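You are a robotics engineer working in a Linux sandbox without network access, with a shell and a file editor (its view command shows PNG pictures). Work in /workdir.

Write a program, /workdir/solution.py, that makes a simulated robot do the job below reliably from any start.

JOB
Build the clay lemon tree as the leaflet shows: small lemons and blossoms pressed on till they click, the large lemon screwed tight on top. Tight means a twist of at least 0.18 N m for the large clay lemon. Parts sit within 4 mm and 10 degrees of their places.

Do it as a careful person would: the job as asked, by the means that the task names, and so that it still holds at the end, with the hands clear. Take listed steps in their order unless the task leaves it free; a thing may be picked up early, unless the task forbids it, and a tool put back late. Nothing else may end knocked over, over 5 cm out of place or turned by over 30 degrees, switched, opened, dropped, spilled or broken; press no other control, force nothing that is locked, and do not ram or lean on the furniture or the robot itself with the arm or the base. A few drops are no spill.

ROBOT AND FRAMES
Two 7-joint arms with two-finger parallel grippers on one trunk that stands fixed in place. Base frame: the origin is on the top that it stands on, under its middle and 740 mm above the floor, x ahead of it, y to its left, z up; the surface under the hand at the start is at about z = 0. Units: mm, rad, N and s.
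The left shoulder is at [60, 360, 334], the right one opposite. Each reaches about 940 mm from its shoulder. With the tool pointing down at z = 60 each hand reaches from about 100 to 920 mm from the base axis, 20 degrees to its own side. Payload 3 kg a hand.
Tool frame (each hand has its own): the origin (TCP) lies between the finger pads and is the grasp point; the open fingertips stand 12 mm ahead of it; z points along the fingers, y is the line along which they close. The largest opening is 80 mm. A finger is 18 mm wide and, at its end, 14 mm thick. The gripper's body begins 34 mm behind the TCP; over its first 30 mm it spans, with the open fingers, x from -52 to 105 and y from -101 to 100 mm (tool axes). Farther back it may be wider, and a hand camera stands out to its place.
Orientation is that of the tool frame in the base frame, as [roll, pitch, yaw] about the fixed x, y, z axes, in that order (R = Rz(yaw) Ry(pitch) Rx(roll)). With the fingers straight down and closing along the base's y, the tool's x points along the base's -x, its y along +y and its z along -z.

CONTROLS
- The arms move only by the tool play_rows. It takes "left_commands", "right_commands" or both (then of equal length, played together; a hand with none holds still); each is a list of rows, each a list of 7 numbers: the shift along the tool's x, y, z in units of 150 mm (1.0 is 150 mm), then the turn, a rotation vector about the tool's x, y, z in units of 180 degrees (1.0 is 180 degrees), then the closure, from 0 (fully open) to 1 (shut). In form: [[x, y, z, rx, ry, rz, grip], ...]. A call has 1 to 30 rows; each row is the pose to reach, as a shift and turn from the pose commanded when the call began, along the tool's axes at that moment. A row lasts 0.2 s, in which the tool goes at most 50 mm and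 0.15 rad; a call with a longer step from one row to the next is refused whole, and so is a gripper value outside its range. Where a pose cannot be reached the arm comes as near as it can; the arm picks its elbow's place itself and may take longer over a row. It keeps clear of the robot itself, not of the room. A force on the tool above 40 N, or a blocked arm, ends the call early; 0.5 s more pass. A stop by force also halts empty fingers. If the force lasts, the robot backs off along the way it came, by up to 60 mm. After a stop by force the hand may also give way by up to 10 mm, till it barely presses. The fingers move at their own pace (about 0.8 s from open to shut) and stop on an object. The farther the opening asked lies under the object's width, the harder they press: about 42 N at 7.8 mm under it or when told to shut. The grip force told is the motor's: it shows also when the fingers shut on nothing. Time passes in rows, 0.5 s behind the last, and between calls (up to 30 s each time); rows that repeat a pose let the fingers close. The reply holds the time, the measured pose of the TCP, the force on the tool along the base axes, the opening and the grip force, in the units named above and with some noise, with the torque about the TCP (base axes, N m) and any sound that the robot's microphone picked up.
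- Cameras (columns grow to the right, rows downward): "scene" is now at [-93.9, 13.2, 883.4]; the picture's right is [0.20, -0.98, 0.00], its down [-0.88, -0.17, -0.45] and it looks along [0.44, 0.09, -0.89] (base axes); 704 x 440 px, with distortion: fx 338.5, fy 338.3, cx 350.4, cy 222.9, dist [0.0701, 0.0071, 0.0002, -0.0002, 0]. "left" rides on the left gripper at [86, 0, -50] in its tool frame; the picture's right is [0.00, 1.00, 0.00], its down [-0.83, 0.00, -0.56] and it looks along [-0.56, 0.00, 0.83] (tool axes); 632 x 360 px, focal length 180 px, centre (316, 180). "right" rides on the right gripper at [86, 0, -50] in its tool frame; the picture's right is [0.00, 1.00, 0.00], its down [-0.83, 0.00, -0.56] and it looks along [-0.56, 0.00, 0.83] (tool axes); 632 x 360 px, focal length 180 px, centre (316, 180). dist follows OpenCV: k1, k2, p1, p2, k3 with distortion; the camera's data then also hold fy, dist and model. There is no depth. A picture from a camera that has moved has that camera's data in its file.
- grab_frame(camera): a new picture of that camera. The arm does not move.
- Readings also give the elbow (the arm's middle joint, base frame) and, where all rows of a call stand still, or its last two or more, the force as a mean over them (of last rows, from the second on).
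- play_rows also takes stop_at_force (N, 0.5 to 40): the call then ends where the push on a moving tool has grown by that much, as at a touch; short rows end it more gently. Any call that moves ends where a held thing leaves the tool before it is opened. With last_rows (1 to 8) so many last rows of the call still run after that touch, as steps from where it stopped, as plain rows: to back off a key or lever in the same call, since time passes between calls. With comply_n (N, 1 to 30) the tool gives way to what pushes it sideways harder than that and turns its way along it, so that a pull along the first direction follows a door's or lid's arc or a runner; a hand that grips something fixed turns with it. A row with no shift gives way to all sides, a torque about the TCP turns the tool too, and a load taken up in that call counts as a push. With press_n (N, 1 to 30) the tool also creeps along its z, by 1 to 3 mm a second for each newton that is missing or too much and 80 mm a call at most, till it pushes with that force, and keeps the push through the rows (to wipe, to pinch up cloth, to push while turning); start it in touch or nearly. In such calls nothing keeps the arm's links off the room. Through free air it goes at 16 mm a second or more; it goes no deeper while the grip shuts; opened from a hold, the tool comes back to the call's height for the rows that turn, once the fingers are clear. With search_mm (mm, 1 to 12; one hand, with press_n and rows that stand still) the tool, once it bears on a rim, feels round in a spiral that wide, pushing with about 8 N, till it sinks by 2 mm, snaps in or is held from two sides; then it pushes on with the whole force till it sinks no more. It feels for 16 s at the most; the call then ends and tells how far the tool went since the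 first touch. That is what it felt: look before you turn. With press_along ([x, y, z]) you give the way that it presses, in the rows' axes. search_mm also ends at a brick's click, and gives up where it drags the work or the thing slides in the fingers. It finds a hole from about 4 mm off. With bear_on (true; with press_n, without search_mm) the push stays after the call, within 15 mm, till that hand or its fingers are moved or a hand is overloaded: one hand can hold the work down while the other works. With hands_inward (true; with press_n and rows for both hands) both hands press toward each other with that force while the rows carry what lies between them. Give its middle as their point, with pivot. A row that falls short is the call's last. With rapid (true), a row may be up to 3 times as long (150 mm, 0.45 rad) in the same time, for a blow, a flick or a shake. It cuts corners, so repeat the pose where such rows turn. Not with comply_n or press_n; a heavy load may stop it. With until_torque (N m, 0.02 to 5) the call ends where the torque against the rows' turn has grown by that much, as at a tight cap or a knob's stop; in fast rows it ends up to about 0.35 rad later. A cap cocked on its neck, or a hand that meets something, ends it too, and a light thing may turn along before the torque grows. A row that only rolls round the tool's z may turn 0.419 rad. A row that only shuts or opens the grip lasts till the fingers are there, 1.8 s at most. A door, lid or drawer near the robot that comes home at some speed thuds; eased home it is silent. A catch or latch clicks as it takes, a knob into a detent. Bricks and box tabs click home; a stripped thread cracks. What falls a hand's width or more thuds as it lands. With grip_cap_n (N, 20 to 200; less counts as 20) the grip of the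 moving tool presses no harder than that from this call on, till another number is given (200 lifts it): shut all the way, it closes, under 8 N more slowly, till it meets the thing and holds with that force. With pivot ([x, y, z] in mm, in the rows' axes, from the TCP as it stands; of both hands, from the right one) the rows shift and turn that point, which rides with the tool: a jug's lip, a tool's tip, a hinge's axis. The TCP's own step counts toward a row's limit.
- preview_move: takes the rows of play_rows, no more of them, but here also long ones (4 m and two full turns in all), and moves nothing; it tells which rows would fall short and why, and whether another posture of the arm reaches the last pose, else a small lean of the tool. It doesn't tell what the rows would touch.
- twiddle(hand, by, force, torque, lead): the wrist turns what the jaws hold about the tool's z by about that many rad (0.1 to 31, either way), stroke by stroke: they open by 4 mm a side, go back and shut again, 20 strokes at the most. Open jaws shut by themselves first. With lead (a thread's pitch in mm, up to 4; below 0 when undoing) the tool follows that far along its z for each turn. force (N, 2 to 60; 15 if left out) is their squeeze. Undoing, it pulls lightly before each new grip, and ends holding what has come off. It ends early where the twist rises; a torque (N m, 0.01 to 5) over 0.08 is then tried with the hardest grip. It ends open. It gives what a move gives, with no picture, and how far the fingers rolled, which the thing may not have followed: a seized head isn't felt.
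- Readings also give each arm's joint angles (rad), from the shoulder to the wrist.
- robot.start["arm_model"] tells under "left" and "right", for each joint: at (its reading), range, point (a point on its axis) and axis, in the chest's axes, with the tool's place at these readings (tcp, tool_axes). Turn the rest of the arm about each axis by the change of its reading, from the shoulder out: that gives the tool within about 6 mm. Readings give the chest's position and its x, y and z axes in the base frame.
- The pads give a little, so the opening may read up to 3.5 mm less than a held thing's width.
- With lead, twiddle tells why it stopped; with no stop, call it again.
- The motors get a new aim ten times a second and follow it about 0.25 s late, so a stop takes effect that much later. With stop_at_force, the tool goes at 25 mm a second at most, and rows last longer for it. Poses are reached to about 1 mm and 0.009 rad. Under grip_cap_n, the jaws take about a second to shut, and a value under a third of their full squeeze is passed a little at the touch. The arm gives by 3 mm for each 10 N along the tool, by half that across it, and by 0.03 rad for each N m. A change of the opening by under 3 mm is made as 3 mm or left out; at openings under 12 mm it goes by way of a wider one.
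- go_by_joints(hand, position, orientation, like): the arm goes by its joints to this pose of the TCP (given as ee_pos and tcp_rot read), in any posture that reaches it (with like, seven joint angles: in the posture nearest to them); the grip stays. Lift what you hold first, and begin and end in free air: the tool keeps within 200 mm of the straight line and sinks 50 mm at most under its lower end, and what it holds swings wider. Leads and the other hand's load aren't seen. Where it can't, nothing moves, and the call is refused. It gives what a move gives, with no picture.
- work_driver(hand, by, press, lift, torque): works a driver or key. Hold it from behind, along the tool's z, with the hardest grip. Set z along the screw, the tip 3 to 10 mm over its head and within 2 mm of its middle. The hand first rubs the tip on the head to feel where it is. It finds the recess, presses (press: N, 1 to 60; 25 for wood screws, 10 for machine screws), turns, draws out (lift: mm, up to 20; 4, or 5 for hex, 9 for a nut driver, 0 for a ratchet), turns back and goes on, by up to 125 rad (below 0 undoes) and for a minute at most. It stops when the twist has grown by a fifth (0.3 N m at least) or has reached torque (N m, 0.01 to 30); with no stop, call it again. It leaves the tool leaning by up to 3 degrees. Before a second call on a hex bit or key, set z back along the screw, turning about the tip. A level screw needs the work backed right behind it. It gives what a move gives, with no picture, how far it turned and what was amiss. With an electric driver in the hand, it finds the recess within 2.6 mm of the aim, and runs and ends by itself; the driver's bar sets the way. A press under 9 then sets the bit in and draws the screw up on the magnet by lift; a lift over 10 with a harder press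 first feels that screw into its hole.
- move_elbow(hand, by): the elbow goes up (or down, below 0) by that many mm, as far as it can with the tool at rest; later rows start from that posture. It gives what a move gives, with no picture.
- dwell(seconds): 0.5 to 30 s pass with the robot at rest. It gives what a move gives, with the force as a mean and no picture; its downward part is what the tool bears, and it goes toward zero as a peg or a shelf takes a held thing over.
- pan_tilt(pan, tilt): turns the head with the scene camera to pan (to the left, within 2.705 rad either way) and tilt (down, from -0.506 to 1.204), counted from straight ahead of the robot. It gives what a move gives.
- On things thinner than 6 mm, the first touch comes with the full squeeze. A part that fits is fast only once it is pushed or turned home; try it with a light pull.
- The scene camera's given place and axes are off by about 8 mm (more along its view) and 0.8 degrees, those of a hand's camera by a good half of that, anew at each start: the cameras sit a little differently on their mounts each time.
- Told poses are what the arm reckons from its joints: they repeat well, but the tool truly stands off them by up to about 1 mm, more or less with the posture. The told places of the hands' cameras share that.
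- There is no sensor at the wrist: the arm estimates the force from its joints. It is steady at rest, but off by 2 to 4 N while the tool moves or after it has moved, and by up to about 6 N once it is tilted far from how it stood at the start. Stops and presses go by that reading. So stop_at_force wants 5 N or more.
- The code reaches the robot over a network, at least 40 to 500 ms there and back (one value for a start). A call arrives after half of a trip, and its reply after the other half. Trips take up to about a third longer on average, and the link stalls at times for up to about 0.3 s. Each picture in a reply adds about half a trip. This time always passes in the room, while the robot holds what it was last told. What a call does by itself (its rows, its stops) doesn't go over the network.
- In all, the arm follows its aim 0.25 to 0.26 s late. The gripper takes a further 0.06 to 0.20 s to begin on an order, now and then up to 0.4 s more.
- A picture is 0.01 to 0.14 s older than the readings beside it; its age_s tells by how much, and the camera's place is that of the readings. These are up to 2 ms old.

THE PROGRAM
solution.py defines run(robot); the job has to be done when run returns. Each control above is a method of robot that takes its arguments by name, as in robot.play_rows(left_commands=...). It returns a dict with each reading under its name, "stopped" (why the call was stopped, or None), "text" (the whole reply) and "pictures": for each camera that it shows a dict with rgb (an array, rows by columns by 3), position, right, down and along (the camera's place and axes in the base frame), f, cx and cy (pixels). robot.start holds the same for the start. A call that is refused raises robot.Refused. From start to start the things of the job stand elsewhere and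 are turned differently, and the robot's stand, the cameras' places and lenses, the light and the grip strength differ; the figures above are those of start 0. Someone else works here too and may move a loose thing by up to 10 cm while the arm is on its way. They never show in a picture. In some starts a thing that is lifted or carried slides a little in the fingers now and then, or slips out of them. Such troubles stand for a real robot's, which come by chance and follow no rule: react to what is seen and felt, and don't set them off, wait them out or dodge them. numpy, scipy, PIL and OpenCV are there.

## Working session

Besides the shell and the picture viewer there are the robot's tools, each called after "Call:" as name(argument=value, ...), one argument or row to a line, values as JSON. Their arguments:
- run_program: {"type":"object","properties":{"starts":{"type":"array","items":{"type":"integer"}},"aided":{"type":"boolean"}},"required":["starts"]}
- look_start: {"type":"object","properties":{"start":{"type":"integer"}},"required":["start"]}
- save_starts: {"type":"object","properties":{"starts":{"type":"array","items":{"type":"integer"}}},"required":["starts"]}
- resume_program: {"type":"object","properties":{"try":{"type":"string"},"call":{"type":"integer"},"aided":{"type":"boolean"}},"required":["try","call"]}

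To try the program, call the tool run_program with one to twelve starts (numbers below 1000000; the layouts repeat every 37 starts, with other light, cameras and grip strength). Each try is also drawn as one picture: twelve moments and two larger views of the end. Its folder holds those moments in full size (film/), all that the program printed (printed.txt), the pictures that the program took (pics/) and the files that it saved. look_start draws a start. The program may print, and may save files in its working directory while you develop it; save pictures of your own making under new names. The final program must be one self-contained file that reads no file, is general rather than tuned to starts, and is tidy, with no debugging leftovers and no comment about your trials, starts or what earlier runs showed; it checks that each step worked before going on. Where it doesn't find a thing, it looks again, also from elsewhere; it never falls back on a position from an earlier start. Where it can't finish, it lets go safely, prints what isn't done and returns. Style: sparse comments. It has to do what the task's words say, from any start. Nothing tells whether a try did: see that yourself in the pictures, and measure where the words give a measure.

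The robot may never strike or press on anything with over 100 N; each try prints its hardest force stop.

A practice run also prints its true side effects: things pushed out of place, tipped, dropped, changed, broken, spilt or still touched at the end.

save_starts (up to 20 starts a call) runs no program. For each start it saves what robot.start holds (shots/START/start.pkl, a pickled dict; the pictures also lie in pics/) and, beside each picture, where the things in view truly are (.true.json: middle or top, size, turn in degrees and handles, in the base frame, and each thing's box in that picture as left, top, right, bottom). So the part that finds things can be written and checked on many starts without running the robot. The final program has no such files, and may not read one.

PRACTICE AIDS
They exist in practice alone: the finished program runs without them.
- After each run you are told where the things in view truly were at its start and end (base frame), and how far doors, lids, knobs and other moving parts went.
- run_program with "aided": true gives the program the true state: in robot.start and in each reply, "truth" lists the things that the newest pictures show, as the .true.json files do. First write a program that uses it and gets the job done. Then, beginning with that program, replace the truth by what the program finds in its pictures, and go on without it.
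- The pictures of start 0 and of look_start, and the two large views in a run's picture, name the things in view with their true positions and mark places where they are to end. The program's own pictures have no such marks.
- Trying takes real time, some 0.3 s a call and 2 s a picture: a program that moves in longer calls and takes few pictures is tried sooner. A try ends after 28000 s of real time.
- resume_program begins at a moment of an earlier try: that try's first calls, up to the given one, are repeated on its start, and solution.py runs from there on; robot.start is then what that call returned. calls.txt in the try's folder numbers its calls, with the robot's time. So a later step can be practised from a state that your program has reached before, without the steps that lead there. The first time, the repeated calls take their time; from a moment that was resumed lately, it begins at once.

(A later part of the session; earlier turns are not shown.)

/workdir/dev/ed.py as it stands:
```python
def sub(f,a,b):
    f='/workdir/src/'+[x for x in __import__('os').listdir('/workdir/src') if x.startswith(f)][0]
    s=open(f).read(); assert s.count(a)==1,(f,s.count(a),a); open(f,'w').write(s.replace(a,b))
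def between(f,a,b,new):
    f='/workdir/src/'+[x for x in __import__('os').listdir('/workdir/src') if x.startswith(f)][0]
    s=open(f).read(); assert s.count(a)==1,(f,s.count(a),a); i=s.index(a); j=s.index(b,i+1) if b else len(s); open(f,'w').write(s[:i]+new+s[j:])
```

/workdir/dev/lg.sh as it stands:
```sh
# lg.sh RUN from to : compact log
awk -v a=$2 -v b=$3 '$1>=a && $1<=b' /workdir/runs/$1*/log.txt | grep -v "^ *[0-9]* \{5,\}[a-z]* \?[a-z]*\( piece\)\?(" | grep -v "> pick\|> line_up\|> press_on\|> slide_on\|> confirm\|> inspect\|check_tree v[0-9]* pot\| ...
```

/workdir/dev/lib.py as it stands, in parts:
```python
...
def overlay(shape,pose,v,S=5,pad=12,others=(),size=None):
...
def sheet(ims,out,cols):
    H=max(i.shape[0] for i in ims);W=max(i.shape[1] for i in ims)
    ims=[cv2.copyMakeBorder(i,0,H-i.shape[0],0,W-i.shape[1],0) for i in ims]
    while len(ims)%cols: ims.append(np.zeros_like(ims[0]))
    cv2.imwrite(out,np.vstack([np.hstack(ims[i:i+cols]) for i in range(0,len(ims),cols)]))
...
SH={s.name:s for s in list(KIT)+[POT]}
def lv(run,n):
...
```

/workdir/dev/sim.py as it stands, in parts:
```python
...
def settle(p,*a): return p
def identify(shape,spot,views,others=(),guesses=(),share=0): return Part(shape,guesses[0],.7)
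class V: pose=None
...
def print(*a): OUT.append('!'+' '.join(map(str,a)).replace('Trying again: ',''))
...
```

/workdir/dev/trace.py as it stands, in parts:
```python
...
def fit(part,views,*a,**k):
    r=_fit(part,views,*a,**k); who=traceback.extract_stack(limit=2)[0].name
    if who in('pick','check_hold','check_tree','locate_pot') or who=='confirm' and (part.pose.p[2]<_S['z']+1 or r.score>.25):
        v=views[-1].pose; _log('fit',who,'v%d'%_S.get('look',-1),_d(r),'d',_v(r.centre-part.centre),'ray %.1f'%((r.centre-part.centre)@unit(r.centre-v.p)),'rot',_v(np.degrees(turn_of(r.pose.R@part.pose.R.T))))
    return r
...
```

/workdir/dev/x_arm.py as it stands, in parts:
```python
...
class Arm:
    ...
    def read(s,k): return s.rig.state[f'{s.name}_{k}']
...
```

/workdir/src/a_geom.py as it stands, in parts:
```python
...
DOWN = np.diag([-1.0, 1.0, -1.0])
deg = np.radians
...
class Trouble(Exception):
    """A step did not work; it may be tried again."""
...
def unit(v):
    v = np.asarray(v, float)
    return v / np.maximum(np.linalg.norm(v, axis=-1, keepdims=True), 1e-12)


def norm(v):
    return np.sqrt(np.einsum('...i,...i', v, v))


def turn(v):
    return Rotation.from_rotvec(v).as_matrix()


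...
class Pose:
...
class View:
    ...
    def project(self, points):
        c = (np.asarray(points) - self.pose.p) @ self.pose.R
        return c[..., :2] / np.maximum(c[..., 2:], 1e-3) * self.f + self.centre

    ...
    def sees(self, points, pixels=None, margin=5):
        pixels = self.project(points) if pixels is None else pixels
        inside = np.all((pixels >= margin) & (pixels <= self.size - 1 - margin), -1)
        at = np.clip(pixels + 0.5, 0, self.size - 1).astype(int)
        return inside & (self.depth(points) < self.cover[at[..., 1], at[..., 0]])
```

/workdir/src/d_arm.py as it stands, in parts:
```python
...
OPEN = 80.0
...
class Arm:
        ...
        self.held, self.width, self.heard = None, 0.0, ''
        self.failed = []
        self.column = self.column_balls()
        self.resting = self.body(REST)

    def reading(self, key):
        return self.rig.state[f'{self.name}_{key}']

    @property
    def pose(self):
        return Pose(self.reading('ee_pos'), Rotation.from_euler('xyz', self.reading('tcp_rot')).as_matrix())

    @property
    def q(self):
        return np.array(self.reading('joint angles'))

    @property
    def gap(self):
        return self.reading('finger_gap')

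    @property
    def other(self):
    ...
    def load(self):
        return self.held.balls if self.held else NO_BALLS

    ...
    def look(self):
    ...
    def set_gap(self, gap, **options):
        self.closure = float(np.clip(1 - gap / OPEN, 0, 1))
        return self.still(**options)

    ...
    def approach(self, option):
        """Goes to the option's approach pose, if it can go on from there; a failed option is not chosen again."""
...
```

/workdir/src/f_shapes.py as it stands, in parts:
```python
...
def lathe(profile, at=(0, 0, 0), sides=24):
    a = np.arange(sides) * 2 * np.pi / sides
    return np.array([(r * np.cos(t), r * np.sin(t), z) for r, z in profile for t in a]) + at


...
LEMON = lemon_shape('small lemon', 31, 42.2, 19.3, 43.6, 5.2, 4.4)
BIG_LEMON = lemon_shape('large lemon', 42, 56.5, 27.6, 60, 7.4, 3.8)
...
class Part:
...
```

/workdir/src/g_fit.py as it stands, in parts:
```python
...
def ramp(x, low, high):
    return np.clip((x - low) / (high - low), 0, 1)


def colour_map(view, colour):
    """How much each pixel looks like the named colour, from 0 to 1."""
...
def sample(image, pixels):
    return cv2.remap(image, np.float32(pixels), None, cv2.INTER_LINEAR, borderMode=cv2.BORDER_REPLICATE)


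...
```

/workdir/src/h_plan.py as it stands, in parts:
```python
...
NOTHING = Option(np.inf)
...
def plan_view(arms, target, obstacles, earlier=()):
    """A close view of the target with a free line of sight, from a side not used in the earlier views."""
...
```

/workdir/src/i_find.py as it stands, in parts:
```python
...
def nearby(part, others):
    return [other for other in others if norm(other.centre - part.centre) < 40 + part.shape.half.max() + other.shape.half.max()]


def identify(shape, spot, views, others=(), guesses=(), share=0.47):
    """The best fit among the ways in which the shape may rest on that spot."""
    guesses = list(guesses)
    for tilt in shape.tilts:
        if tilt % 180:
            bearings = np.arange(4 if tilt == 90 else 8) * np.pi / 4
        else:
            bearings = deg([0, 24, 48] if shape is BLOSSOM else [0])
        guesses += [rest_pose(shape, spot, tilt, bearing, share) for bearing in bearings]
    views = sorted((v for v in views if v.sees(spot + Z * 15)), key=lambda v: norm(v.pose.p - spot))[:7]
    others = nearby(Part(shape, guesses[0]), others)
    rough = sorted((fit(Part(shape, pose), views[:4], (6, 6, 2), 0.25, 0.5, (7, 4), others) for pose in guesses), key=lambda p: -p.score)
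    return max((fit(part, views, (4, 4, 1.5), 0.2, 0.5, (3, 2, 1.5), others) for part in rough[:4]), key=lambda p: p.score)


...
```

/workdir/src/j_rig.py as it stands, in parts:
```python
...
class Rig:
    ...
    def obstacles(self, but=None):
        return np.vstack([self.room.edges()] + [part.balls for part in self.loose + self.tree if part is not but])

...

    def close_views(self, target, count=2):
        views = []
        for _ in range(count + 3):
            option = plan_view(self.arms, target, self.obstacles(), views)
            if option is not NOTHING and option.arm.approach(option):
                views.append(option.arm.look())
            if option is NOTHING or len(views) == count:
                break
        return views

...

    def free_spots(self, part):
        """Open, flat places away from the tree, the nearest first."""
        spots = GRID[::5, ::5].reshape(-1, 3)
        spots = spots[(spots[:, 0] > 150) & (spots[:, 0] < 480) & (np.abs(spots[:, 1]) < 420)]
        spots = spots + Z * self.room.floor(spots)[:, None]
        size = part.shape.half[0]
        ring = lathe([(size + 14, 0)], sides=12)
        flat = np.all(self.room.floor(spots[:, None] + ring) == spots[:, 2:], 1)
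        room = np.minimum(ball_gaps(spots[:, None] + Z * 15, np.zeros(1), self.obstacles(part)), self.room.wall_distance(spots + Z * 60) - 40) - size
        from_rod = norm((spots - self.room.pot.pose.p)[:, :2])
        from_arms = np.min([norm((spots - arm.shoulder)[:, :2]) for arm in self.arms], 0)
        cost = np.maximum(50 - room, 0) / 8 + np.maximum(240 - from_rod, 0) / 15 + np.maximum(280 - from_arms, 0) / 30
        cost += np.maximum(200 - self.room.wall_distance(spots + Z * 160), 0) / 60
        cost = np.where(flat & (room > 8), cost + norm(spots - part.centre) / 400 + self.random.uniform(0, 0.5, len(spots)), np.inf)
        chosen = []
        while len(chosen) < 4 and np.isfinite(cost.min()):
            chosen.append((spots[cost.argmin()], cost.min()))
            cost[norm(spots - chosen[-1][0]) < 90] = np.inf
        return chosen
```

```bash
cd /workdir; sed -n 294,303p runs/026_start0/calls.txt | cut -c1-400; cat dev/show.py; cat > /tmp/x.py <<'E'
exec(open('/workdir/dev/lib.py').read())
run='runs/026_start0'; vs=[lv(run,n) for n in (123,124,125,126)]
p=min(vs[0].parts['loose'],key=lambda p:norm(p.centre-(345,-285,24))); print(p.pose.p,p.pose.axis)
print([t for t in (vs[1].d['truth']['things'] if isinstance(vs[1].d['truth'],dict) else vs[1].d['truth']) if 'lemon' in t['name'] and t['centre'][2]<50])
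q=min(vs[2].parts['loose'],key=lambda p:norm(p.centre-(345,-285,24)))
fl=Part(LEMON,q.pose@Pose(Z*42,DOWN)); fl=fit(fl,vs[:2],(4,4,1.5),.2,.5,(5,3,2,1.5)); q2=fit(q,vs[:2],(4,4,1.5),.2,.5,(3,2,1.5)); print(fl.score,q2.score,fl.pose.axis,fl.centre,q2.pose.axis,q2.centre)
h=vs[3].parts['held'][0]
sheet([overlay(LEMON,k.pose,v,size=300) for k in (q2,fl) for v in vs[:3]]+[overlay(LEMON,h.pose,vs[3],size=300)],'/tmp/m.png',3)
E
python3 /tmp/x.py
```

```text
294 538.8 s play_rows
295 541.7 s play_rows
296 544.0 s go_by_joints
297 546.6 s go_by_joints
298 548.4 s go_by_joints
299 551.3 s go_by_joints
300 552.3 s go_by_joints
301 552.4 s preview_move
302 553.3 s play_rows
303 553.5 s grab_frame
# show.py RUN kind n... : overlays of believed parts (kind: held|tree|loose name filter) 
exec(open('/workdir/dev/lib.py').read())
run=glob.glob('/workdir/runs/'+sys.argv[1]+'*')[0]; ims=[]
for n in map(int,sys.argv[2:]):
    v=lv(run,n); S=float(os.environ.get('S',1)); im=cv2.resize(v.rgb[...,::-1],None,fx=S,fy=S,interpolation=cv2.INTER_CUBIC)
    allp=sum(v.parts.values(),[])
    for k,ps in v.parts.items():
        for p in ps:
            if os.environ.get('RAW'): break
            pts=outline(p.shape,p.pose,v,[o for o in allp if o is not p and o.shape not in BOARDS])[0]
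            for u in v.project(p.pose@pts)[::2]: cv2.circle(im,tuple(((u+.5)*S).astype(int).tolist()),0 if S<2 else 1,(255,0,255) if k!='held' else (255,255,0),-1)
    if os.environ.get('B'): x0,y0,x1,y1=(int(int(k)*S) for k in os.environ['B'].split(',')); im=im[y0:y1,x0:x1].copy()
    cv2.putText(im,str(n),(5,20),0,.7,(0,0,255),2); ims.append(im)
sheet(ims,'/tmp/m.png',int(os.environ.get('C',2)))
[ 360.2472302  -269.8375157    24.13559513] [-0.70848783 -0.70572125 -0.00158561]
[{'name': 'small clay lemon', 'centre': [346.0, -291.0, 24.0], 'size': [32.0, 32.0, 44.0], 'yaw': -37.0, 'tilt': 98, 'foot_top_z': [1.0, 47.0]}]
0.6620323778970039 0.6858317570274179 [-0.59757171 -0.77554644 -0.20355778] [ 347.18765411 -288.11072722   23.42507953] [0.59955846 0.76846151 0.22359911] [ 347.09982453 -288.2836927    23.33776149]
```

View /tmp/m.png

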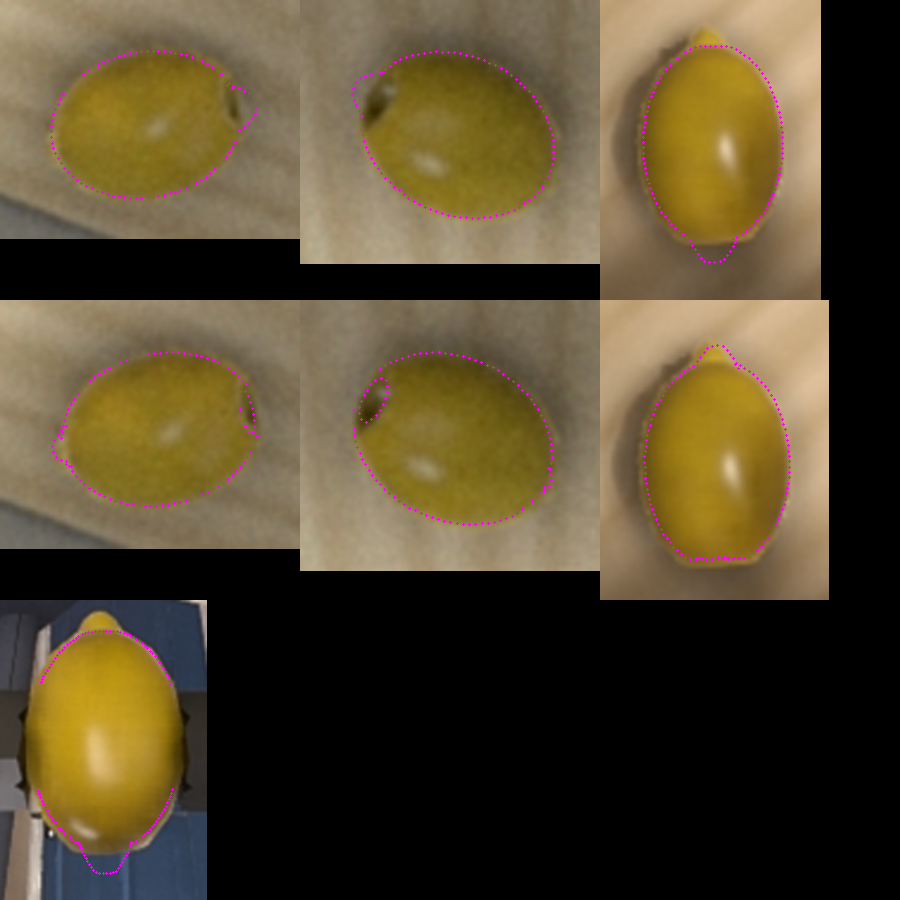

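```bash
cd /workdir; python3 - <<'E'
exec(open('dev/ed.py').read())
sub('i','def identify(','''def end_vote(part, view):
    """From -2 to 2: how well the view bears out which end of the lemon has the nub and which the hole."""
    shape, vote = part.shape, 0.0
    if not view.sees(part.pose @ (Z * [[0], [shape.waist], [shape.height]])).all():
        return vote
    skin = np.median(sample(view.smooth, view.project(part.pose @ lathe([(8, shape.waist + k) for k in (-10, 0, 10)]))[None])[..., 1])
    for sign, pose in ((1, part.pose), (-1, part.pose @ Pose(Z * 2 * shape.waist, DOWN))):
        nub, hole = (view.project(pose @ lathe([ring], sides=8))[None] for ring in ((1.2, shape.height - 2), (1.8, 0)))
        facing = ramp(unit(pose.p - view.pose.p) @ pose.axis, 0.1, 0.4)
        for weight, pixels in ((1, nub), (-facing, hole)):
            lit = sample(colour_map(view, 'yellow'), pixels) * ramp(sample(view.smooth, pixels)[..., 1] / skin, 0.5, 0.8)
            vote += sign * weight * (lit.mean() - 0.5)
    return vote


def right_way_round(part, views, others=()):
    """A lying lemon turned end for end, if the views say so."""
    if part.shape not in (LEMON, BIG_LEMON) or not part.lies or sum(end_vote(part, view) for view in views) >= 0:
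        return part
    return fit(replace(part, pose=part.pose @ Pose(Z * 2 * part.shape.waist, DOWN)), views, (3, 3, 1.5), 0.2, 0.5, (3, 2, 1.5), others)


def identify(''')
E
cat > dev/t_flip.py <<'E'
exec(open('/workdir/dev/lib.py').read())
res=[]
for run in sys.argv[1:]:
  for f in sorted(glob.glob(run+'/v/*.pkl'))[12:]:
    n=int(f[-7:-4]); d=pickle.load(open(f,'rb')); tr=d['truth']; tr=tr['things'] if isinstance(tr,dict) else tr; v=None
    for t in tr:
        if t['name']=='small clay lemon' and 60<t.get('tilt',0)<120 and t['centre'][2]<40 and norm(np.array(t['centre'])-d['told'][0])<240:
            v=v or lv(run,n); R=turn(Z*deg(t['yaw']-90))@turn(Y*deg(t['tilt'])); p=Part(LEMON,Pose(t['centre']-R[:,2]*22,R))
            if not v.sees(p.pose@(Z*[[0],[20],[44]])).all() or norm(v.project(p.centre)-v.centre)>130: continue
            out=[]
            for q in(p,replace(p,pose=p.pose@Pose(Z*38.6,DOWN))):
                q=fit(q,[v],(2,2,.7),(.2,.1),.5,(4,2,1.5)); out+=[end_vote(q,v),q.score]
            res.append((run[5:],n,norm(p.centre-v.pose.p),unit(p.centre-v.pose.p)@p.pose.axis,*out))
a=np.array([r[2:] for r in res]); print(len(a),'right: min %.2f p10 %.2f med %.2f'%(a[:,2].min(),np.percentile(a[:,2],10),np.median(a[:,2])),'wrong: max %.2f p90 %.2f med %.2f'%(a[:,4].max(),np.percentile(a[:,4],90),np.median(a[:,4])),'score wins',np.mean(a[:,3]>a[:,5]))
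for r in res:
    if r[4]<0.15 or r[6]>-0.15: print(r[0],r[1],np.round(r[2:],2))
E
ls -d runs/02*; python3 dev/t_flip.py runs/02[3-6]*
```

```text
runs/020_start0
runs/021_start0
runs/022_start0
runs/023_start0
runs/024_start0
runs/025_start0
runs/026_start0
runs/026_start3Traceback (most recent call last):
  File "/workdir/dev/t_flip.py", line 5, in <module>
    n=int(f[-7:-4]); d=pickle.load(open(f,'rb')); tr=d['truth']; tr=tr['things'] if isinstance(tr,dict) else tr; v=None
                                                     ~^^^^^^^^^
KeyError: 'truth'
```

```bash
cd /workdir; sed -i "s/tr=d\['truth'\];/tr=d.get('truth') or [];/" dev/t_flip.py; python3 dev/t_flip.py runs/02[3-6]*
```

```text
110 right: min -0.77 p10 -0.00 med 0.82 wrong: max 1.50 p90 0.11 med -0.56 score wins 0.7090909090909091
025_start0 32 [ 2.1135e+02 -8.1000e-01  3.0000e-02  6.3000e-01 -1.1000e-01  5.1000e-01]
025_start0 37 [ 1.8643e+02 -8.3000e-01  4.0000e-02  5.9000e-01  3.0000e-02  4.9000e-01]
025_start0 53 [ 1.9659e+02  1.6000e-01  2.0000e-02  3.4000e-01 -1.0000e-02  4.3000e-01]
025_start0 57 [ 1.6632e+02 -1.0000e-01 -7.7000e-01  6.1000e-01  9.3000e-01  7.4000e-01]
025_start0 58 [134.61   0.35   1.21   0.35   0.16   0.62]
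025_start0 59 [102.8    0.12   0.99   0.29   0.93   0.67]
026_start0 20 [172.73  -0.61  -0.34   0.45   1.5    0.51]
026_start0 34 [ 2.1045e+02 -8.1000e-01  1.6000e-01  5.9000e-01 -1.0000e-01  5.0000e-01]
026_start0 34 [1.9131e+02 6.4000e-01 8.6000e-01 5.0000e-01 2.0000e-02 6.5000e-01]
026_start0 44 [141.73  -0.19  -0.71   0.49   1.     0.69]
026_start0 45 [140.55   0.27   1.1    0.35   0.97   0.68]
026_start0 46 [ 1.0662e+02  7.4000e-01 -1.9000e-01  5.6000e-01 -7.0000e-02  6.7000e-01]
026_start0 65 [ 1.7684e+02 -7.1000e-01  1.2000e-01  6.4000e-01 -1.6000e-01  5.3000e-01]
026_start0 109 [112.43  -0.87  -0.16   0.8    0.14   0.62]
026_start3 19 [ 1.8425e+02  0.0000e+00  1.5000e-01  4.9000e-01 -1.5000e-01  4.8000e-01]
026_start3 36 [160.9   -0.59  -0.49   0.65   0.51   0.56]
026_start3 40 [ 2.1453e+02 -7.8000e-01 -1.6000e-01  7.2000e-01  2.5000e-01  6.1000e-01]
026_start3 98 [ 2.1986e+02 -4.8000e-01  3.9000e-01  4.4000e-01  3.0000e-02  3.9000e-01]
026_start3 104 [219.99  -0.63   0.     0.78   0.     0.71]
026_start3 114 [ 1.5074e+02 -2.0000e-01  0.0000e+00  1.3000e-01  0.0000e+00  1.5000e-01]
026_start3 115 [ 1.9965e+02 -2.4000e-01 -6.0000e-02  1.9000e-01  4.0000e-02  1.9000e-01]
026_start3 116 [ 1.516e+02 -1.800e-01  0.000e+00  1.400e-01  0.000e+00  1.800e-01]
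026_start3 117 [ 1.9926e+02 -2.3000e-01 -7.0000e-02  1.9000e-01  1.0000e-01  2.2000e-01]
026_start3 118 [ 1.5165e+02 -2.9000e-01 -0.0000e+00  1.5000e-01  0.0000e+00  1.5000e-01]
026_start3 120 [152.49   0.18   0.97   0.31   0.32   0.55]
026_start3 121 [ 1.5038e+02 -1.5000e-01  8.5000e-01  2.7000e-01 -1.0000e-02  3.4000e-01]
026_start3 122 [125.05   0.73  -0.49   0.63   0.5    0.74]
```

```bash
cd /workdir; python3 - <<'E'
s=open('dev/t_flip.py').read()
s=s.replace("res=[]","res=[]; ims=[]; np.set_printoptions(suppress=True)").replace("out=[]","out=[]; qs=[]").replace("out+=[end_vote(q,v),q.score]","out+=[end_vote(q,v),q.score]; qs.append(q)")
s=s.replace("            res.append(","""            if (out[0]<0.15 or out[2]>-0.15) and max(out[1],out[3])>.3:
                im=overlay(LEMON,qs[0].pose,v,size=200); cv2.putText(im,f'{run[7:8]+run[-1]} {n} {out[0]:.1f} {out[2]:.1f} y{t["yaw"]:.0f}',(2,14),0,.45,(255,255,255),1); ims.append(im)
            res.append(""")
s=s[:s.index("for r in res:")]+"sheet(ims,'/tmp/m.png',6)\n"
open('dev/t_flip.py','w').write(s)
E
python3 dev/t_flip.py runs/02[3-6]*
```

```text
110 right: min -0.77 p10 -0.00 med 0.82 wrong: max 1.50 p90 0.11 med -0.56 score wins 0.7090909090909091
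```

View /tmp/m.png

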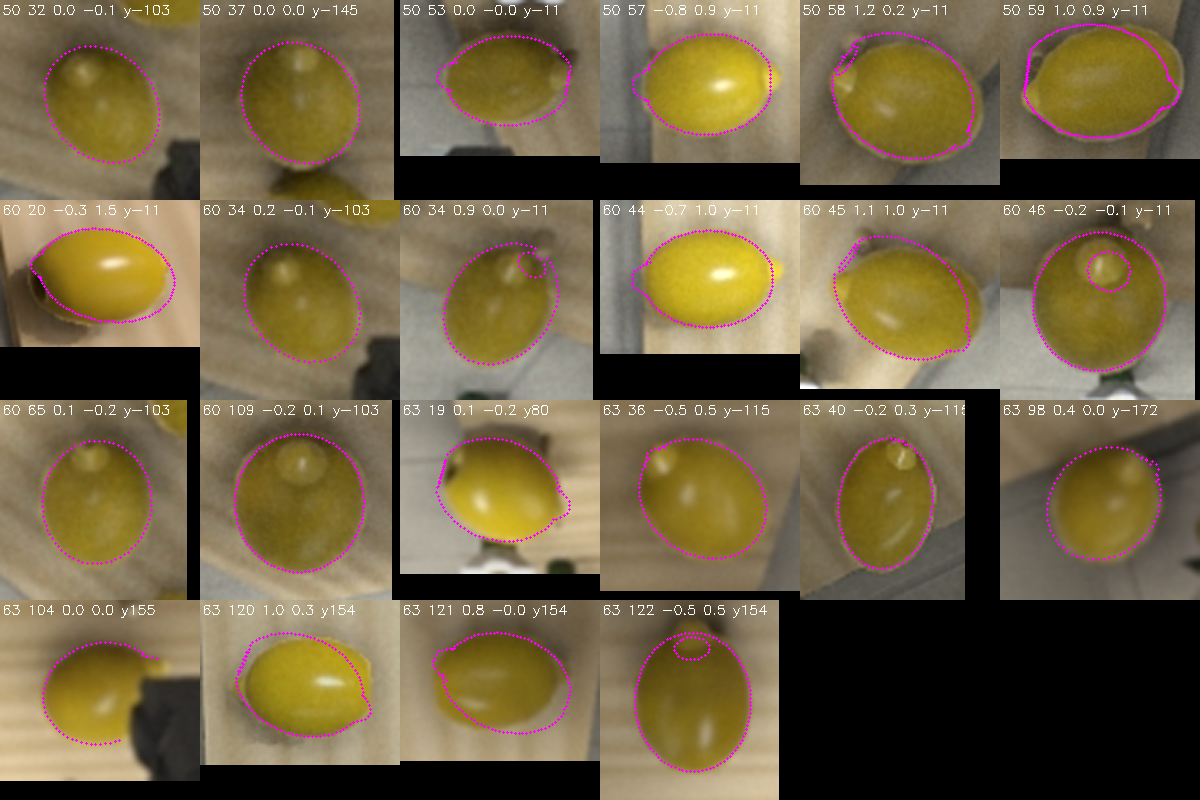

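```bash
cd /workdir; python3 - <<'E'
exec(open('dev/ed.py').read())
between('i','def end_vote(','def right_way_round(','''def end_vote(part, view):
    """How well the view bears out which end of the lemon has the nub and which the hole; below zero it speaks against."""
    shape, vote = part.shape, 0.0
    if not view.sees(part.pose @ (Z * [[0], [shape.waist], [shape.height]])).all():
        return vote
    skin = np.median(sample(view.smooth, view.project(part.pose @ lathe([(8, shape.waist + k) for k in (-10, 0, 10)]))[None])[..., 1])
    for sign, pose in ((1, part.pose), (-1, part.pose @ Pose(Z * 2 * shape.waist, DOWN))):
        nub, hole = (view.project(pose @ lathe([ring], sides=12))[None] for ring in ((1.2, shape.height - 2), (2.2, 0)))
        facing = unit(part.centre - view.pose.p) @ pose.axis
        dark = ramp(np.percentile(sample(view.smooth, hole)[..., 1], 25) / skin, 0.75, 0.5)
        yellow = sample(colour_map(view, 'yellow'), nub).mean()
        vote += sign * (ramp(abs(facing), 0.55, 0.3) * (yellow - 0.5) + ramp(facing, 0.25, 0.5) * (2 * dark - 1))
    return vote


''')
E
cat > dev/t_flip.py <<'E'
exec(open('/workdir/dev/lib.py').read())
res=[]; ims=[]
for run in sys.argv[1:]:
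  for f in sorted(glob.glob(run+'/v/*.pkl'))[12:]:
    n=int(f[-7:-4]); d=pickle.load(open(f,'rb')); v=None
    for k,name,p,R in d['parts']:
        p=Part(SH[name],Pose(p,R)) if k=='loose' else None
        if p and p.shape in(LEMON,BIG_LEMON) and p.lies and norm(p.centre-d['told'][0])<260:
            v=v or lv(run,n)
            if not v.sees(p.pose@(Z*[[0],[20],[44]])).all() or norm(v.project(p.centre)-v.centre)>130: continue
            qs=[fit(q,[v],(2,2,.7),(.2,.1),.5,(4,2,1.5)) for q in(p,replace(p,pose=p.pose@Pose(Z*2*p.shape.waist,DOWN)))]
            if max(q.score for q in qs)<.35: continue
            out=[end_vote(q,v) for q in qs]; res.append(out)
            if out[0]<0.2 or out[1]>-0.2:
                im=overlay(p.shape,qs[0].pose,v,size=170); cv2.putText(im,f'{run[7:8]+run[-1]} {n} {out[0]:.1f} {out[1]:.1f}',(2,14),0,.45,(255,255,255),1); ims.append(im)
a=np.array(res); print(len(a),len(ims),np.percentile(a,[5,10,50,90,95],axis=0).T.round(2)); sheet(ims[:40],'/tmp/m.png',8)
E
python3 dev/t_flip.py runs/02[4-6]*
```

```text
170 18 [[-0.46  0.34  1.    1.    1.12]
 [-1.16 -1.   -1.   -0.32  0.51]]
```

View /tmp/m.png

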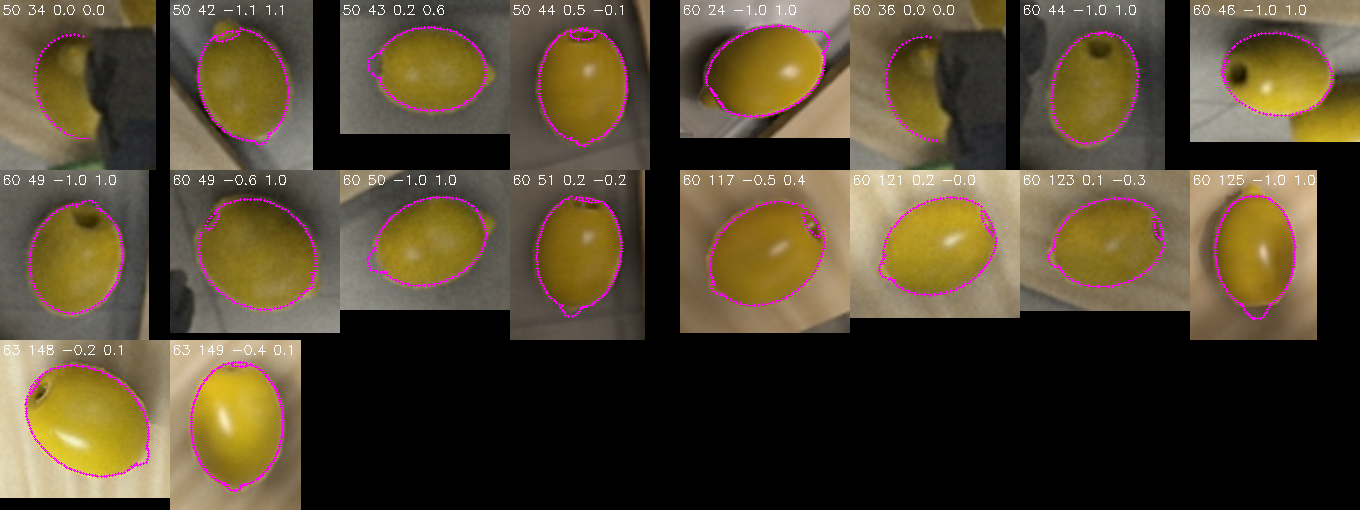

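```bash
cd /workdir; python3 - <<'E'
exec(open('dev/ed.py').read())
between('i','def end_vote(','def identify(','''def end_vote(part, view):
    """How well the view bears out which end of a lemon has the nub and which the hole; below zero it speaks against."""
    shape, vote = part.shape, 0.0
    if shape not in (LEMON, BIG_LEMON) or not view.sees(part.pose @ (Z * [[0], [shape.waist], [shape.height]])).all():
        return vote
    skin = np.median(sample(view.smooth, view.project(part.pose @ lathe([(8, shape.waist + k) for k in (-10, 0, 10)]))[None])[..., 1])
    for sign, pose in ((1, part.pose), (-1, part.flipped.pose)):
        nub, hole = (view.project(pose @ lathe(rings, sides=12))[None] for rings in ([(1.2, shape.height - 2)], [(1.5, 0), (3, 0)]))
        facing = unit(part.centre - view.pose.p) @ pose.axis
        dark = ramp(np.percentile(sample(view.smooth, hole)[..., 1], 15) / skin, 0.75, 0.5)
        yellow = sample(colour_map(view, 'yellow'), nub).mean()
        vote += sign * (ramp(abs(facing), 0.6, 0.35) * (yellow - 0.5) + ramp(facing, 0.33, 0.6) * (2 * dark - 1))
    return vote


''')
sub('i','''    return max((fit(part, views, (4, 4, 1.5), 0.2, 0.5, (3, 2, 1.5), others) for part in rough[:4]), key=lambda p: p.score)
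''','''    best = max((fit(part, views, (4, 4, 1.5), 0.2, 0.5, (3, 2, 1.5), others) for part in rough[:4]), key=lambda p: p.score)
    if best.lies and sum(end_vote(best, view) for view in views) < 0:
        return fit(best.flipped, views, (3, 3, 1.5), 0.2, 0.5, (3, 2, 1.5), others)
    return best
''')
sub('f','''    @property
    def lies(self):''','''    @property
    def flipped(self):
        return replace(self, pose=self.pose @ Pose(Z * 2 * self.shape.waist, DOWN))

    @property
    def lies(self):''')
between('j','    def close_views(','    def free_spots(','''    def close_views(self, target, count=2, earlier=()):
        views = list(earlier)
        for _ in range(count + 3):
            option = plan_view(self.arms, target, self.obstacles(), views)
            if option is not NOTHING and option.arm.approach(option):
                views.append(option.arm.look())
            if option is NOTHING or len(views) == count:
                break
        return views

    def inspect(self, part):
        """Measures a loose part and its neighbours from close by, till it is clear how it lies."""
        for arm in self.arms:
            if arm.gap < 70:
                arm.set_gap(OPEN)
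        others, views = [other for other in self.loose + self.tree if other is not part], []
        for count in (2, 3, 4):
            views = self.close_views(part.centre, count, views)
            if part.shape.pegs:
                seen = fit(part, views, 3, 0.1, 0.1, (5, 3, 2, 1.5), nearby(part, others))
            else:
                spot = part.pose @ (Z * part.shape.height / 2) * (X + Y) + Z * (part.pose @ part.shape.points)[:, 2].min()
                seen = identify(part.shape, spot, views, others, [part.pose])
            seen = settle(seen, views, self.room, nearby(seen, others))
            if seen.score < 0.3:
                raise Trouble(f'the {part.shape.name} is not where it was')
            if part.shape not in (LEMON, BIG_LEMON) or not seen.lies or sum(end_vote(seen, view) for view in views) > 0.9:
                break
        part.pose, part.score = seen.pose, seen.score
        for other in self.loose:
            if other is not part and norm(other.centre - part.centre) < 70:
                seen = fit(other, views, 2, 0.1, 0.2, (3, 2), [part])
                other.pose = seen.pose if seen.score > 0.4 else other.pose

''')
E
python3 dev/t_flip.py runs/02[4-6]*; sh dev/lg.sh 026_start3 0 2000 200 | grep -n "thud\|left the tool\|! \|BAD\|REFUSED\|FAILED\|POSTURE\|> add" | cut -d: -f2-
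```

```text
170 15 [[-0.01  0.37  0.96  1.    1.  ]
 [-1.   -1.   -0.97 -0.36  0.23]]
 30 POSTURE right (1.31 0.01 -0.61 2.26 0.21 1.73 0.20) (1.09 0.01 -0.39 2.26 0.20 1.73 0.21)
 57 > add long trunk 1
 81 . r (319.3 40.4 185.5) F (-0 1 2) gap 31.0 heard: thud
 137 > add LB 2
 166 > add sl 3
 196 > add sl 4
 228 > add sl 5
 258 > add sl 6
 289 > add blossom 7
 319 > add blossom 8
 358 > add blossom 9
 390 > add blossom 10
 424 > add long trunk 11
 452 > add SB 12
 470 POSTURE left (0.94 0.25 0.07 1.99 -0.02 0.91 -0.90) (0.98 0.49 0.08 1.76 -0.04 0.87 -1.16)
 470 . go_by_joints l (392.0 -213.5 189.9) F (0 -1 1) gap 6.5 stopped (left hand): the held thing left the tool
 470 ! line_up Trouble(move stopped: stopped (left hand): the held thing left the tool; the commanded pose is now the measured one)
 470 ! slide_on Trouble(move stopped: stopped (left hand): the held thing left the tool; the commanded pose is now the measured one)
 470 ! add Trouble(move stopped: stopped (left hand): the held thing left the tool; the commanded pose is now the measured one)
 512 > add SB 12
 539 > add sl 13
 577 > add sl 14
 610 > add sl 15
 641 > add sl 16
 707 > add short trunk 17
 738 > add large lemon 18
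 762 ! line_up Trouble(the large lemon cannot be brought to its place in this grasp)
 762 ! slide_on Trouble(the large lemon cannot be brought to its place in this grasp)
 762 ! add Trouble(the large lemon cannot be brought to its place in this grasp)
 813 > add large lemon 18
```

```bash
cd /workdir; sh dev/lg.sh 026_start3 57 137 180; echo ...;  sh dev/lg.sh 026_start3 452 538 180; echo ...; sh dev/lg.sh 026_start3 738 860 180
```

```text
 57 > survey
 57 fit locate_pot v11 pot(337.8 49.6 -0.3) t0 s0.19 d (-0.8 6.3 -0.4) rot (0.0 -0.0 -0.5)
 57 < survey v11 (-105.0 651.0 0.0) pot(318.6 41.2 -0.8) t0 s0.75 [(1.4 -0.9 1.0), (-0.8 -2.1 -1.0)]
 57 > add long trunk 1
 65 < inspect v13 long trunk(255.0 383.1 9.0) t0 s0.65 err(-0.0 -0.1 -0.0) dtilt -0
 68 approach opt[right c3.7 (255 383 27) z(-0.00 0.00 -1.00) g38 lean0] 
 70 fit pick v14 long trunk(255.0 383.2 9.0) t1 s0.84 d (0.1 -0.0 0.0) rot (0.6 0.6 -0.6)
 71 . r {saf: 8} (254.9 382.5 27.2) F (0 -1 1) gap 37.9
 72 . r {grip_cap_n: 25} (254.8 382.5 27.1) F (0 -1 1) gap 22.1
 76 approach opt[right c0.9 (319 41 185) z(0.01 -0.02 -1.00) g31 lean1] 
 78 truth held err(0.5 -0.1 0.1) dtilt 1
 78 fit hold v15 long trunk(318.5 41.5 224.4) t0 s0.66 d (-0.2 0.1 0.3) rot (0.2 0.1 -0.0)
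 78 fit hold v15 long trunk(318.4 41.6 224.5) t0 s0.67 d (-0.3 0.1 0.3) rot (0.3 0.4 -3.1)
 80 . r {saf: 6} (319.3 40.4 185.6) F (-0 1 2) gap 22.1
 81 . r (319.3 40.4 185.5) F (-0 1 2) gap 31.0 heard: thud
 84 fit confirm v16 long trunk(319.4 40.6 59.0) t1 s0.31 d (0.4 -0.6 -0.2) rot (0.6 -0.4 -0.2)
 84 > clear_around_pot
 93 < inspect v18 blossom(201.8 -70.4 6.3) t68 s0.47 err(0.1 0.7 -0.2) dtilt 0
 96 approach opt[left c9.7 (204 -52 19) z(-0.02 -0.14 -0.99) g44 lean60] 
 98 fit pick v19 blossom(201.8 -70.0 5.9) t68 s0.41 d (0.0 0.3 -0.2) rot (0.4 0.6 0.2)
 99 . l {saf: 8} (204.1 -50.7 19.3) F (0 2 2) gap 43.9
 100 . l {grip_cap_n: 25} (203.9 -50.7 19.2) F (0 1 2) gap 27.8
 101 > put_down left
 104 approach opt[left c6.2 (465 -388 25) z(-0.01 -0.74 -0.68) g37 lean59] 
 106 truth held err(-0.5 -0.5 -0.1) dtilt 0
 106 fit hold v20 blossom(465.4 -388.2 52.1) t12 s0.21 d (-0.1 -0.0 0.0) rot (-0.0 0.0 -0.2)
 106 fit hold v20 blossom(465.0 -389.8 56.5) t10 s0.47 d (-0.6 -0.9 4.6) rot (-2.1 -0.2 -0.6)
 107 . l {saf: 6} (465.2 -387.9 25.0) F (3 -2 3) gap 27.8 touch
 121 < inspect v22 large lemon(252.7 97.1 21.1) t88 s0.76 
 125 approach opt[right c6.9 (225 93 22) z(0.22 0.03 -0.98) g58 lean-75] 
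 127 fit pick v23 large lemon(252.6 97.7 20.9) t87 s0.71 d (-0.0 0.2 0.1) rot (0.2 0.7 0.7)
 128 . r {saf: 8} (225.5 93.2 22.4) F (1 0 2) gap 59.1
 129 . r {grip_cap_n: 25} (225.5 93.2 22.5) F (1 -0 2) gap 41.1
 130 > put_down right
 132 approach opt[right c6.0 (165 148 21) z(-0.00 -0.27 -0.96) g50 lean-74] 
 134 truth held 
 134 fit hold v24 large lemon(165.1 119.6 70.6) t90 s0.14 d (-0.0 -0.6 -0.3) rot (0.4 0.0 -0.1)
 134 fit hold v24 large lemon(164.0 119.2 72.5) t98 s0.39 d (0.8 -1.4 -2.4) rot (-8.1 -0.1 -4.4)
 135 . r {saf: 6} (165.0 147.4 22.9) F (-0 0 0) gap 41.1
 137 > add LB 2
...
 452 fit tree v76 LB(318.7 40.1 96.1) t0 s0.58 d (-0.1 -0.1 -0.1) rot (0.2 0.3 0.0)
 452 fit confirm v76 long trunk(318.7 40.7 113.1) t1 s0.36 d (0.4 -0.2 -0.2) rot (0.8 0.4 0.2)
 452 fit confirm v76 long trunk(319.1 40.8 120.7) t3 s0.28 d (0.9 -0.6 -0.5) rot (2.5 0.5 0.2)
 452 fit confirm v76 long trunk(319.4 41.3 129.9) t2 s0.28 d (0.4 1.0 0.6) rot (-1.3 -1.8 0.1)
 452 fit confirm v76 long trunk(319.1 41.3 137.6) t0 s0.28 d (0.7 0.7 0.4) rot (-0.4 0.0 -0.0)
 452 > add SB 12
 461 < inspect v78 SB(384.1 -292.1 8.9) t0 s0.74 err(-0.1 0.1 0.1) dtilt -0
 464 approach opt[left c1.8 (384 -292 29) z(-0.00 -0.00 -1.00) g41 lean-0] 
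 466 fit pick v79 SB(384.0 -292.3 8.7) t0 s0.72 d (-0.0 -0.2 -0.2) rot (-0.1 0.2 -0.1)
 467 . l {saf: 8} (383.6 -292.4 29.1) F (1 -0 2) gap 40.9
 468 . l {grip_cap_n: 25} (383.6 -292.2 28.9) F (-2 -1 3) gap 24.6
 470 POSTURE left (0.94 0.25 0.07 1.99 -0.02 0.91 -0.90) (0.98 0.49 0.08 1.76 -0.04 0.87 -1.16)
 470 . go_by_joints l (392.0 -213.5 189.9) F (0 -1 1) gap 6.5 stopped (left hand): the held thing left the tool
 470 ! line_up Trouble(move stopped: stopped (left hand): the held thing left the tool; the commanded pose is now the measured one)
 470 ! slide_on Trouble(move stopped: stopped (left hand): the held thing left the tool; the commanded pose is now the measured one)
 470 ! add Trouble(move stopped: stopped (left hand): the held thing left the tool; the commanded pose is now the measured one)
 470 > free_hands
 470 > survey
 512 fit locate_pot v91 pot(318.0 40.7 -0.1) t0 s0.58 d (-0.5 -0.0 0.7) rot (-0.1 0.1 -0.4)
 512 < survey v91 (-105.0 651.0 0.0) pot(318.0 40.7 -0.1) t0 s0.58 [(1.4 -0.9 1.0), (-0.8 -2.1 -1.0)]
 512 > add SB 12
 520 < inspect v93 SB(390.9 -229.6 12.4) t5 s0.74 err(0.5 0.3 1.7) dtilt 0
 523 approach opt[left c1.8 (390 -231 32) z(0.04 0.07 -1.00) g41 lean-0] 
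 525 fit pick v94 SB(391.0 -229.6 12.5) t5 s0.66 d (0.1 -0.0 0.1) rot (-0.2 0.0 0.1)
 526 . l {saf: 8} (390.3 -231.4 33.0) F (0 0 2) gap 41.5
 527 . l {grip_cap_n: 25} (390.5 -231.3 32.9) F (-2 0 6) gap 24.6
 531 approach opt[left c0.8 (318 40 188) z(-0.00 0.00 -1.00) g34 lean0] 
 533 truth held err(-0.7 -0.2 -1.1) dtilt -0
 533 fit hold v95 SB(318.9 39.7 225.7) t0 s0.52 d (0.2 -0.4 0.7) rot (0.0 0.3 -0.7)
 533 fit hold v95 SB(319.2 39.8 226.1) t1 s0.54 d (0.7 -0.4 1.2) rot (-0.1 0.6 -0.6)
 533 fit tree v95 LB(319.3 39.9 96.5) t1 s0.56 d (0.6 -0.5 -0.3) rot (0.9 -1.2 0.4)
 535 . l {saf: 6} (318.4 39.7 188.4) F (-1 -2 1) gap 24.6
...
 738 fit tree v129 SB(317.8 40.9 150.2) t0 s0.50 d (-0.2 0.0 -0.0) rot (-0.3 -0.5 -0.2)
 738 fit confirm v129 short trunk(317.7 40.5 167.7) t1 s0.37 d (-0.4 -0.1 -0.1) rot (-0.3 -1.1 0.2)
 738 > add large lemon 18
 748 < inspect v131 large lemon(163.9 118.9 18.7) t85 s0.69 
 751 approach opt[right c3.9 (165 146 21) z(-0.00 -0.17 -0.98) g58 lean75] 
 753 fit pick v132 large lemon(163.6 118.3 18.7) t84 s0.58 d (-0.2 -0.6 0.3) rot (0.6 0.0 -0.2)
 754 . r {saf: 8} (164.2 146.1 20.1) F (1 2 3) gap 57.4
 755 . r {grip_cap_n: 25} (164.2 146.0 20.2) F (1 1 3) gap 41.5
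 760 approach opt[right c0.9 (318 39 217) z(-0.33 -0.90 -0.27) g50 lean74] 
 762 truth held 
 762 fit hold v133 large lemon(318.3 40.4 224.9) t0 s0.04 d (-0.1 -0.1 -0.0) rot (0.0 -0.0 0.0)
 762 fit hold v133 large lemon(319.8 42.8 229.1) t10 s0.46 d (-0.5 -2.2 3.7) rot (9.6 -4.0 0.2)
 762 fit tree v133 SB(318.3 41.2 150.2) t1 s0.23 d (0.2 0.1 -0.0) rot (0.5 -1.5 -0.9)
 762 ! line_up Trouble(the large lemon cannot be brought to its place in this grasp)
 762 ! slide_on Trouble(the large lemon cannot be brought to its place in this grasp)
 762 ! add Trouble(the large lemon cannot be brought to its place in this grasp)
 762 > free_hands
 762 > put_down right
 765 approach opt[right c1.5 (349 290 30) z(0.06 0.07 -1.00) g50 lean85] 
 767 truth held 
 767 fit hold v134 large lemon(366.1 306.2 80.3) t90 s0.44 d (-0.1 -0.0 -0.2) rot (0.1 -0.1 -0.2)
 767 fit hold v134 large lemon(362.8 309.7 74.7) t83 s0.53 d (-0.4 1.2 -2.0) rot (-3.8 7.3 7.5)
 768 . r {saf: 6} (349.0 289.6 29.7) F (1 1 0) gap 41.5
 770 > survey
 813 fit locate_pot v146 pot(317.9 40.5 -0.1) t0 s0.66 d (-0.0 -0.2 0.1) rot (-0.1 0.1 -0.1)
 813 < survey v146 (-105.0 651.0 0.0) pot(317.9 40.5 -0.1) t0 s0.66 [(1.4 -0.9 1.0), (-0.8 -2.1 -1.0)]
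 813 > add large lemon 18
 822 < inspect v148 large lemon(363.1 304.3 32.8) t96 s0.75 
 827 approach opt[left c7.2 (344 285 30) z(0.41 0.42 -0.81) g58 lean-60] 
 829 fit pick v149 large lemon(364.2 303.9 32.8) t96 s0.55 d (1.0 -0.2 -0.3) rot (0.5 -0.4 -0.6)
 830 . l {saf: 8} (344.9 284.9 29.6) F (1 -1 3) gap 57.4
 831 . l {grip_cap_n: 25} (344.8 284.9 29.7) F (0 -1 3) gap 41.7
 835 approach opt[left c0.5 (318 40 216) z(-0.71 0.50 -0.49) g51 lean-61] 
 837 truth held 
 837 fit hold v150 large lemon(317.9 40.6 225.6) t0 s0.13 d (-0.0 -0.1 0.1) rot (-0.1 -0.0 0.0)
 837 fit hold v150 large lemon(322.3 37.4 225.4) t9 s0.24 d (0.6 -0.8 -0.5) rot (-5.2 -7.8 1.2)
 837 fit tree v150 SB(318.2 40.4 149.7) t1 s0.41 d (0.1 -0.4 -0.5) rot (-0.6 1.6 1.0)
 839 . l {saf: 6} (317.9 40.3 223.1) F (-0 0 -2) gap 41.7 touch
 840 . l {press_n: 9, search_mm: 4} (318.3 40.2 215.1) F (-2 0 1) gap 41.7 went: [0.4, 0.1, -7.8] it sank and bears again, or is held from two sides
 844 fit tree v151 SB(318.1 40.0 149.8) t0 s0.40 d (-0.1 -0.4 0.1) rot (0.2 -0.3 -0.0)
 844 fit confirm v151 large lemon(319.1 39.2 188.0) t1 s0.37 d (0.6 -1.0 -0.9) rot (-0.4 -1.2 1.8)
 844 fit confirm v151 large lemon(320.2 37.8 188.6) t5 s0.36 d (0.7 -1.1 -7.5) rot (-3.3 -3.4 2.2)
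 844 > tighten
 849 approach opt[right c0.3 (318 40 219) z(0.00 0.00 -1.00) g56] 
 850 . r {saf: 8} (317.5 40.4 218.3) F (3 0 2) gap 55.9
 851 . twiddle r {by: 12.0, force: 15, torque: 0.3, lead: 0.8} (318.5 40.2 216.2) F (1 -0 2) gap 63.3 fingers rolled: 12.008 strokes: 6
 852 . twiddle r {by: 12.0, force: 15, torque: 0.3, lead: 0.8} (318.1 40.0 216.3) F (1 0 1) gap 63.1 fingers rolled: 12.008 strokes: 5
 853 . twiddle r {by: 12.0, force: 15, torque: 0.3, lead: 0.8} (318.8 40.0 216.0) F (0 -1 1) gap 80.0 fingers rolled: 1.553 strokes: 3 stopped: the twist at the wrist rose to the t
 857 fit tree v152 SB(318.9 40.1 149.8) t2 s0.44 d (0.3 -0.2 -0.0) rot (1.1 -1.9 7.3)
 857 fit confirm v152 large lemon(319.5 38.4 185.4) t2 s0.76 d (1.5 -1.2 -0.7) rot (-1.7 -0.2 0.3)
 857 fit confirm v152 large lemon(319.3 38.4 187.6) t2 s0.68 d (2.1 -2.5 -5.4) rot (0.9 1.4 -0.6)
```

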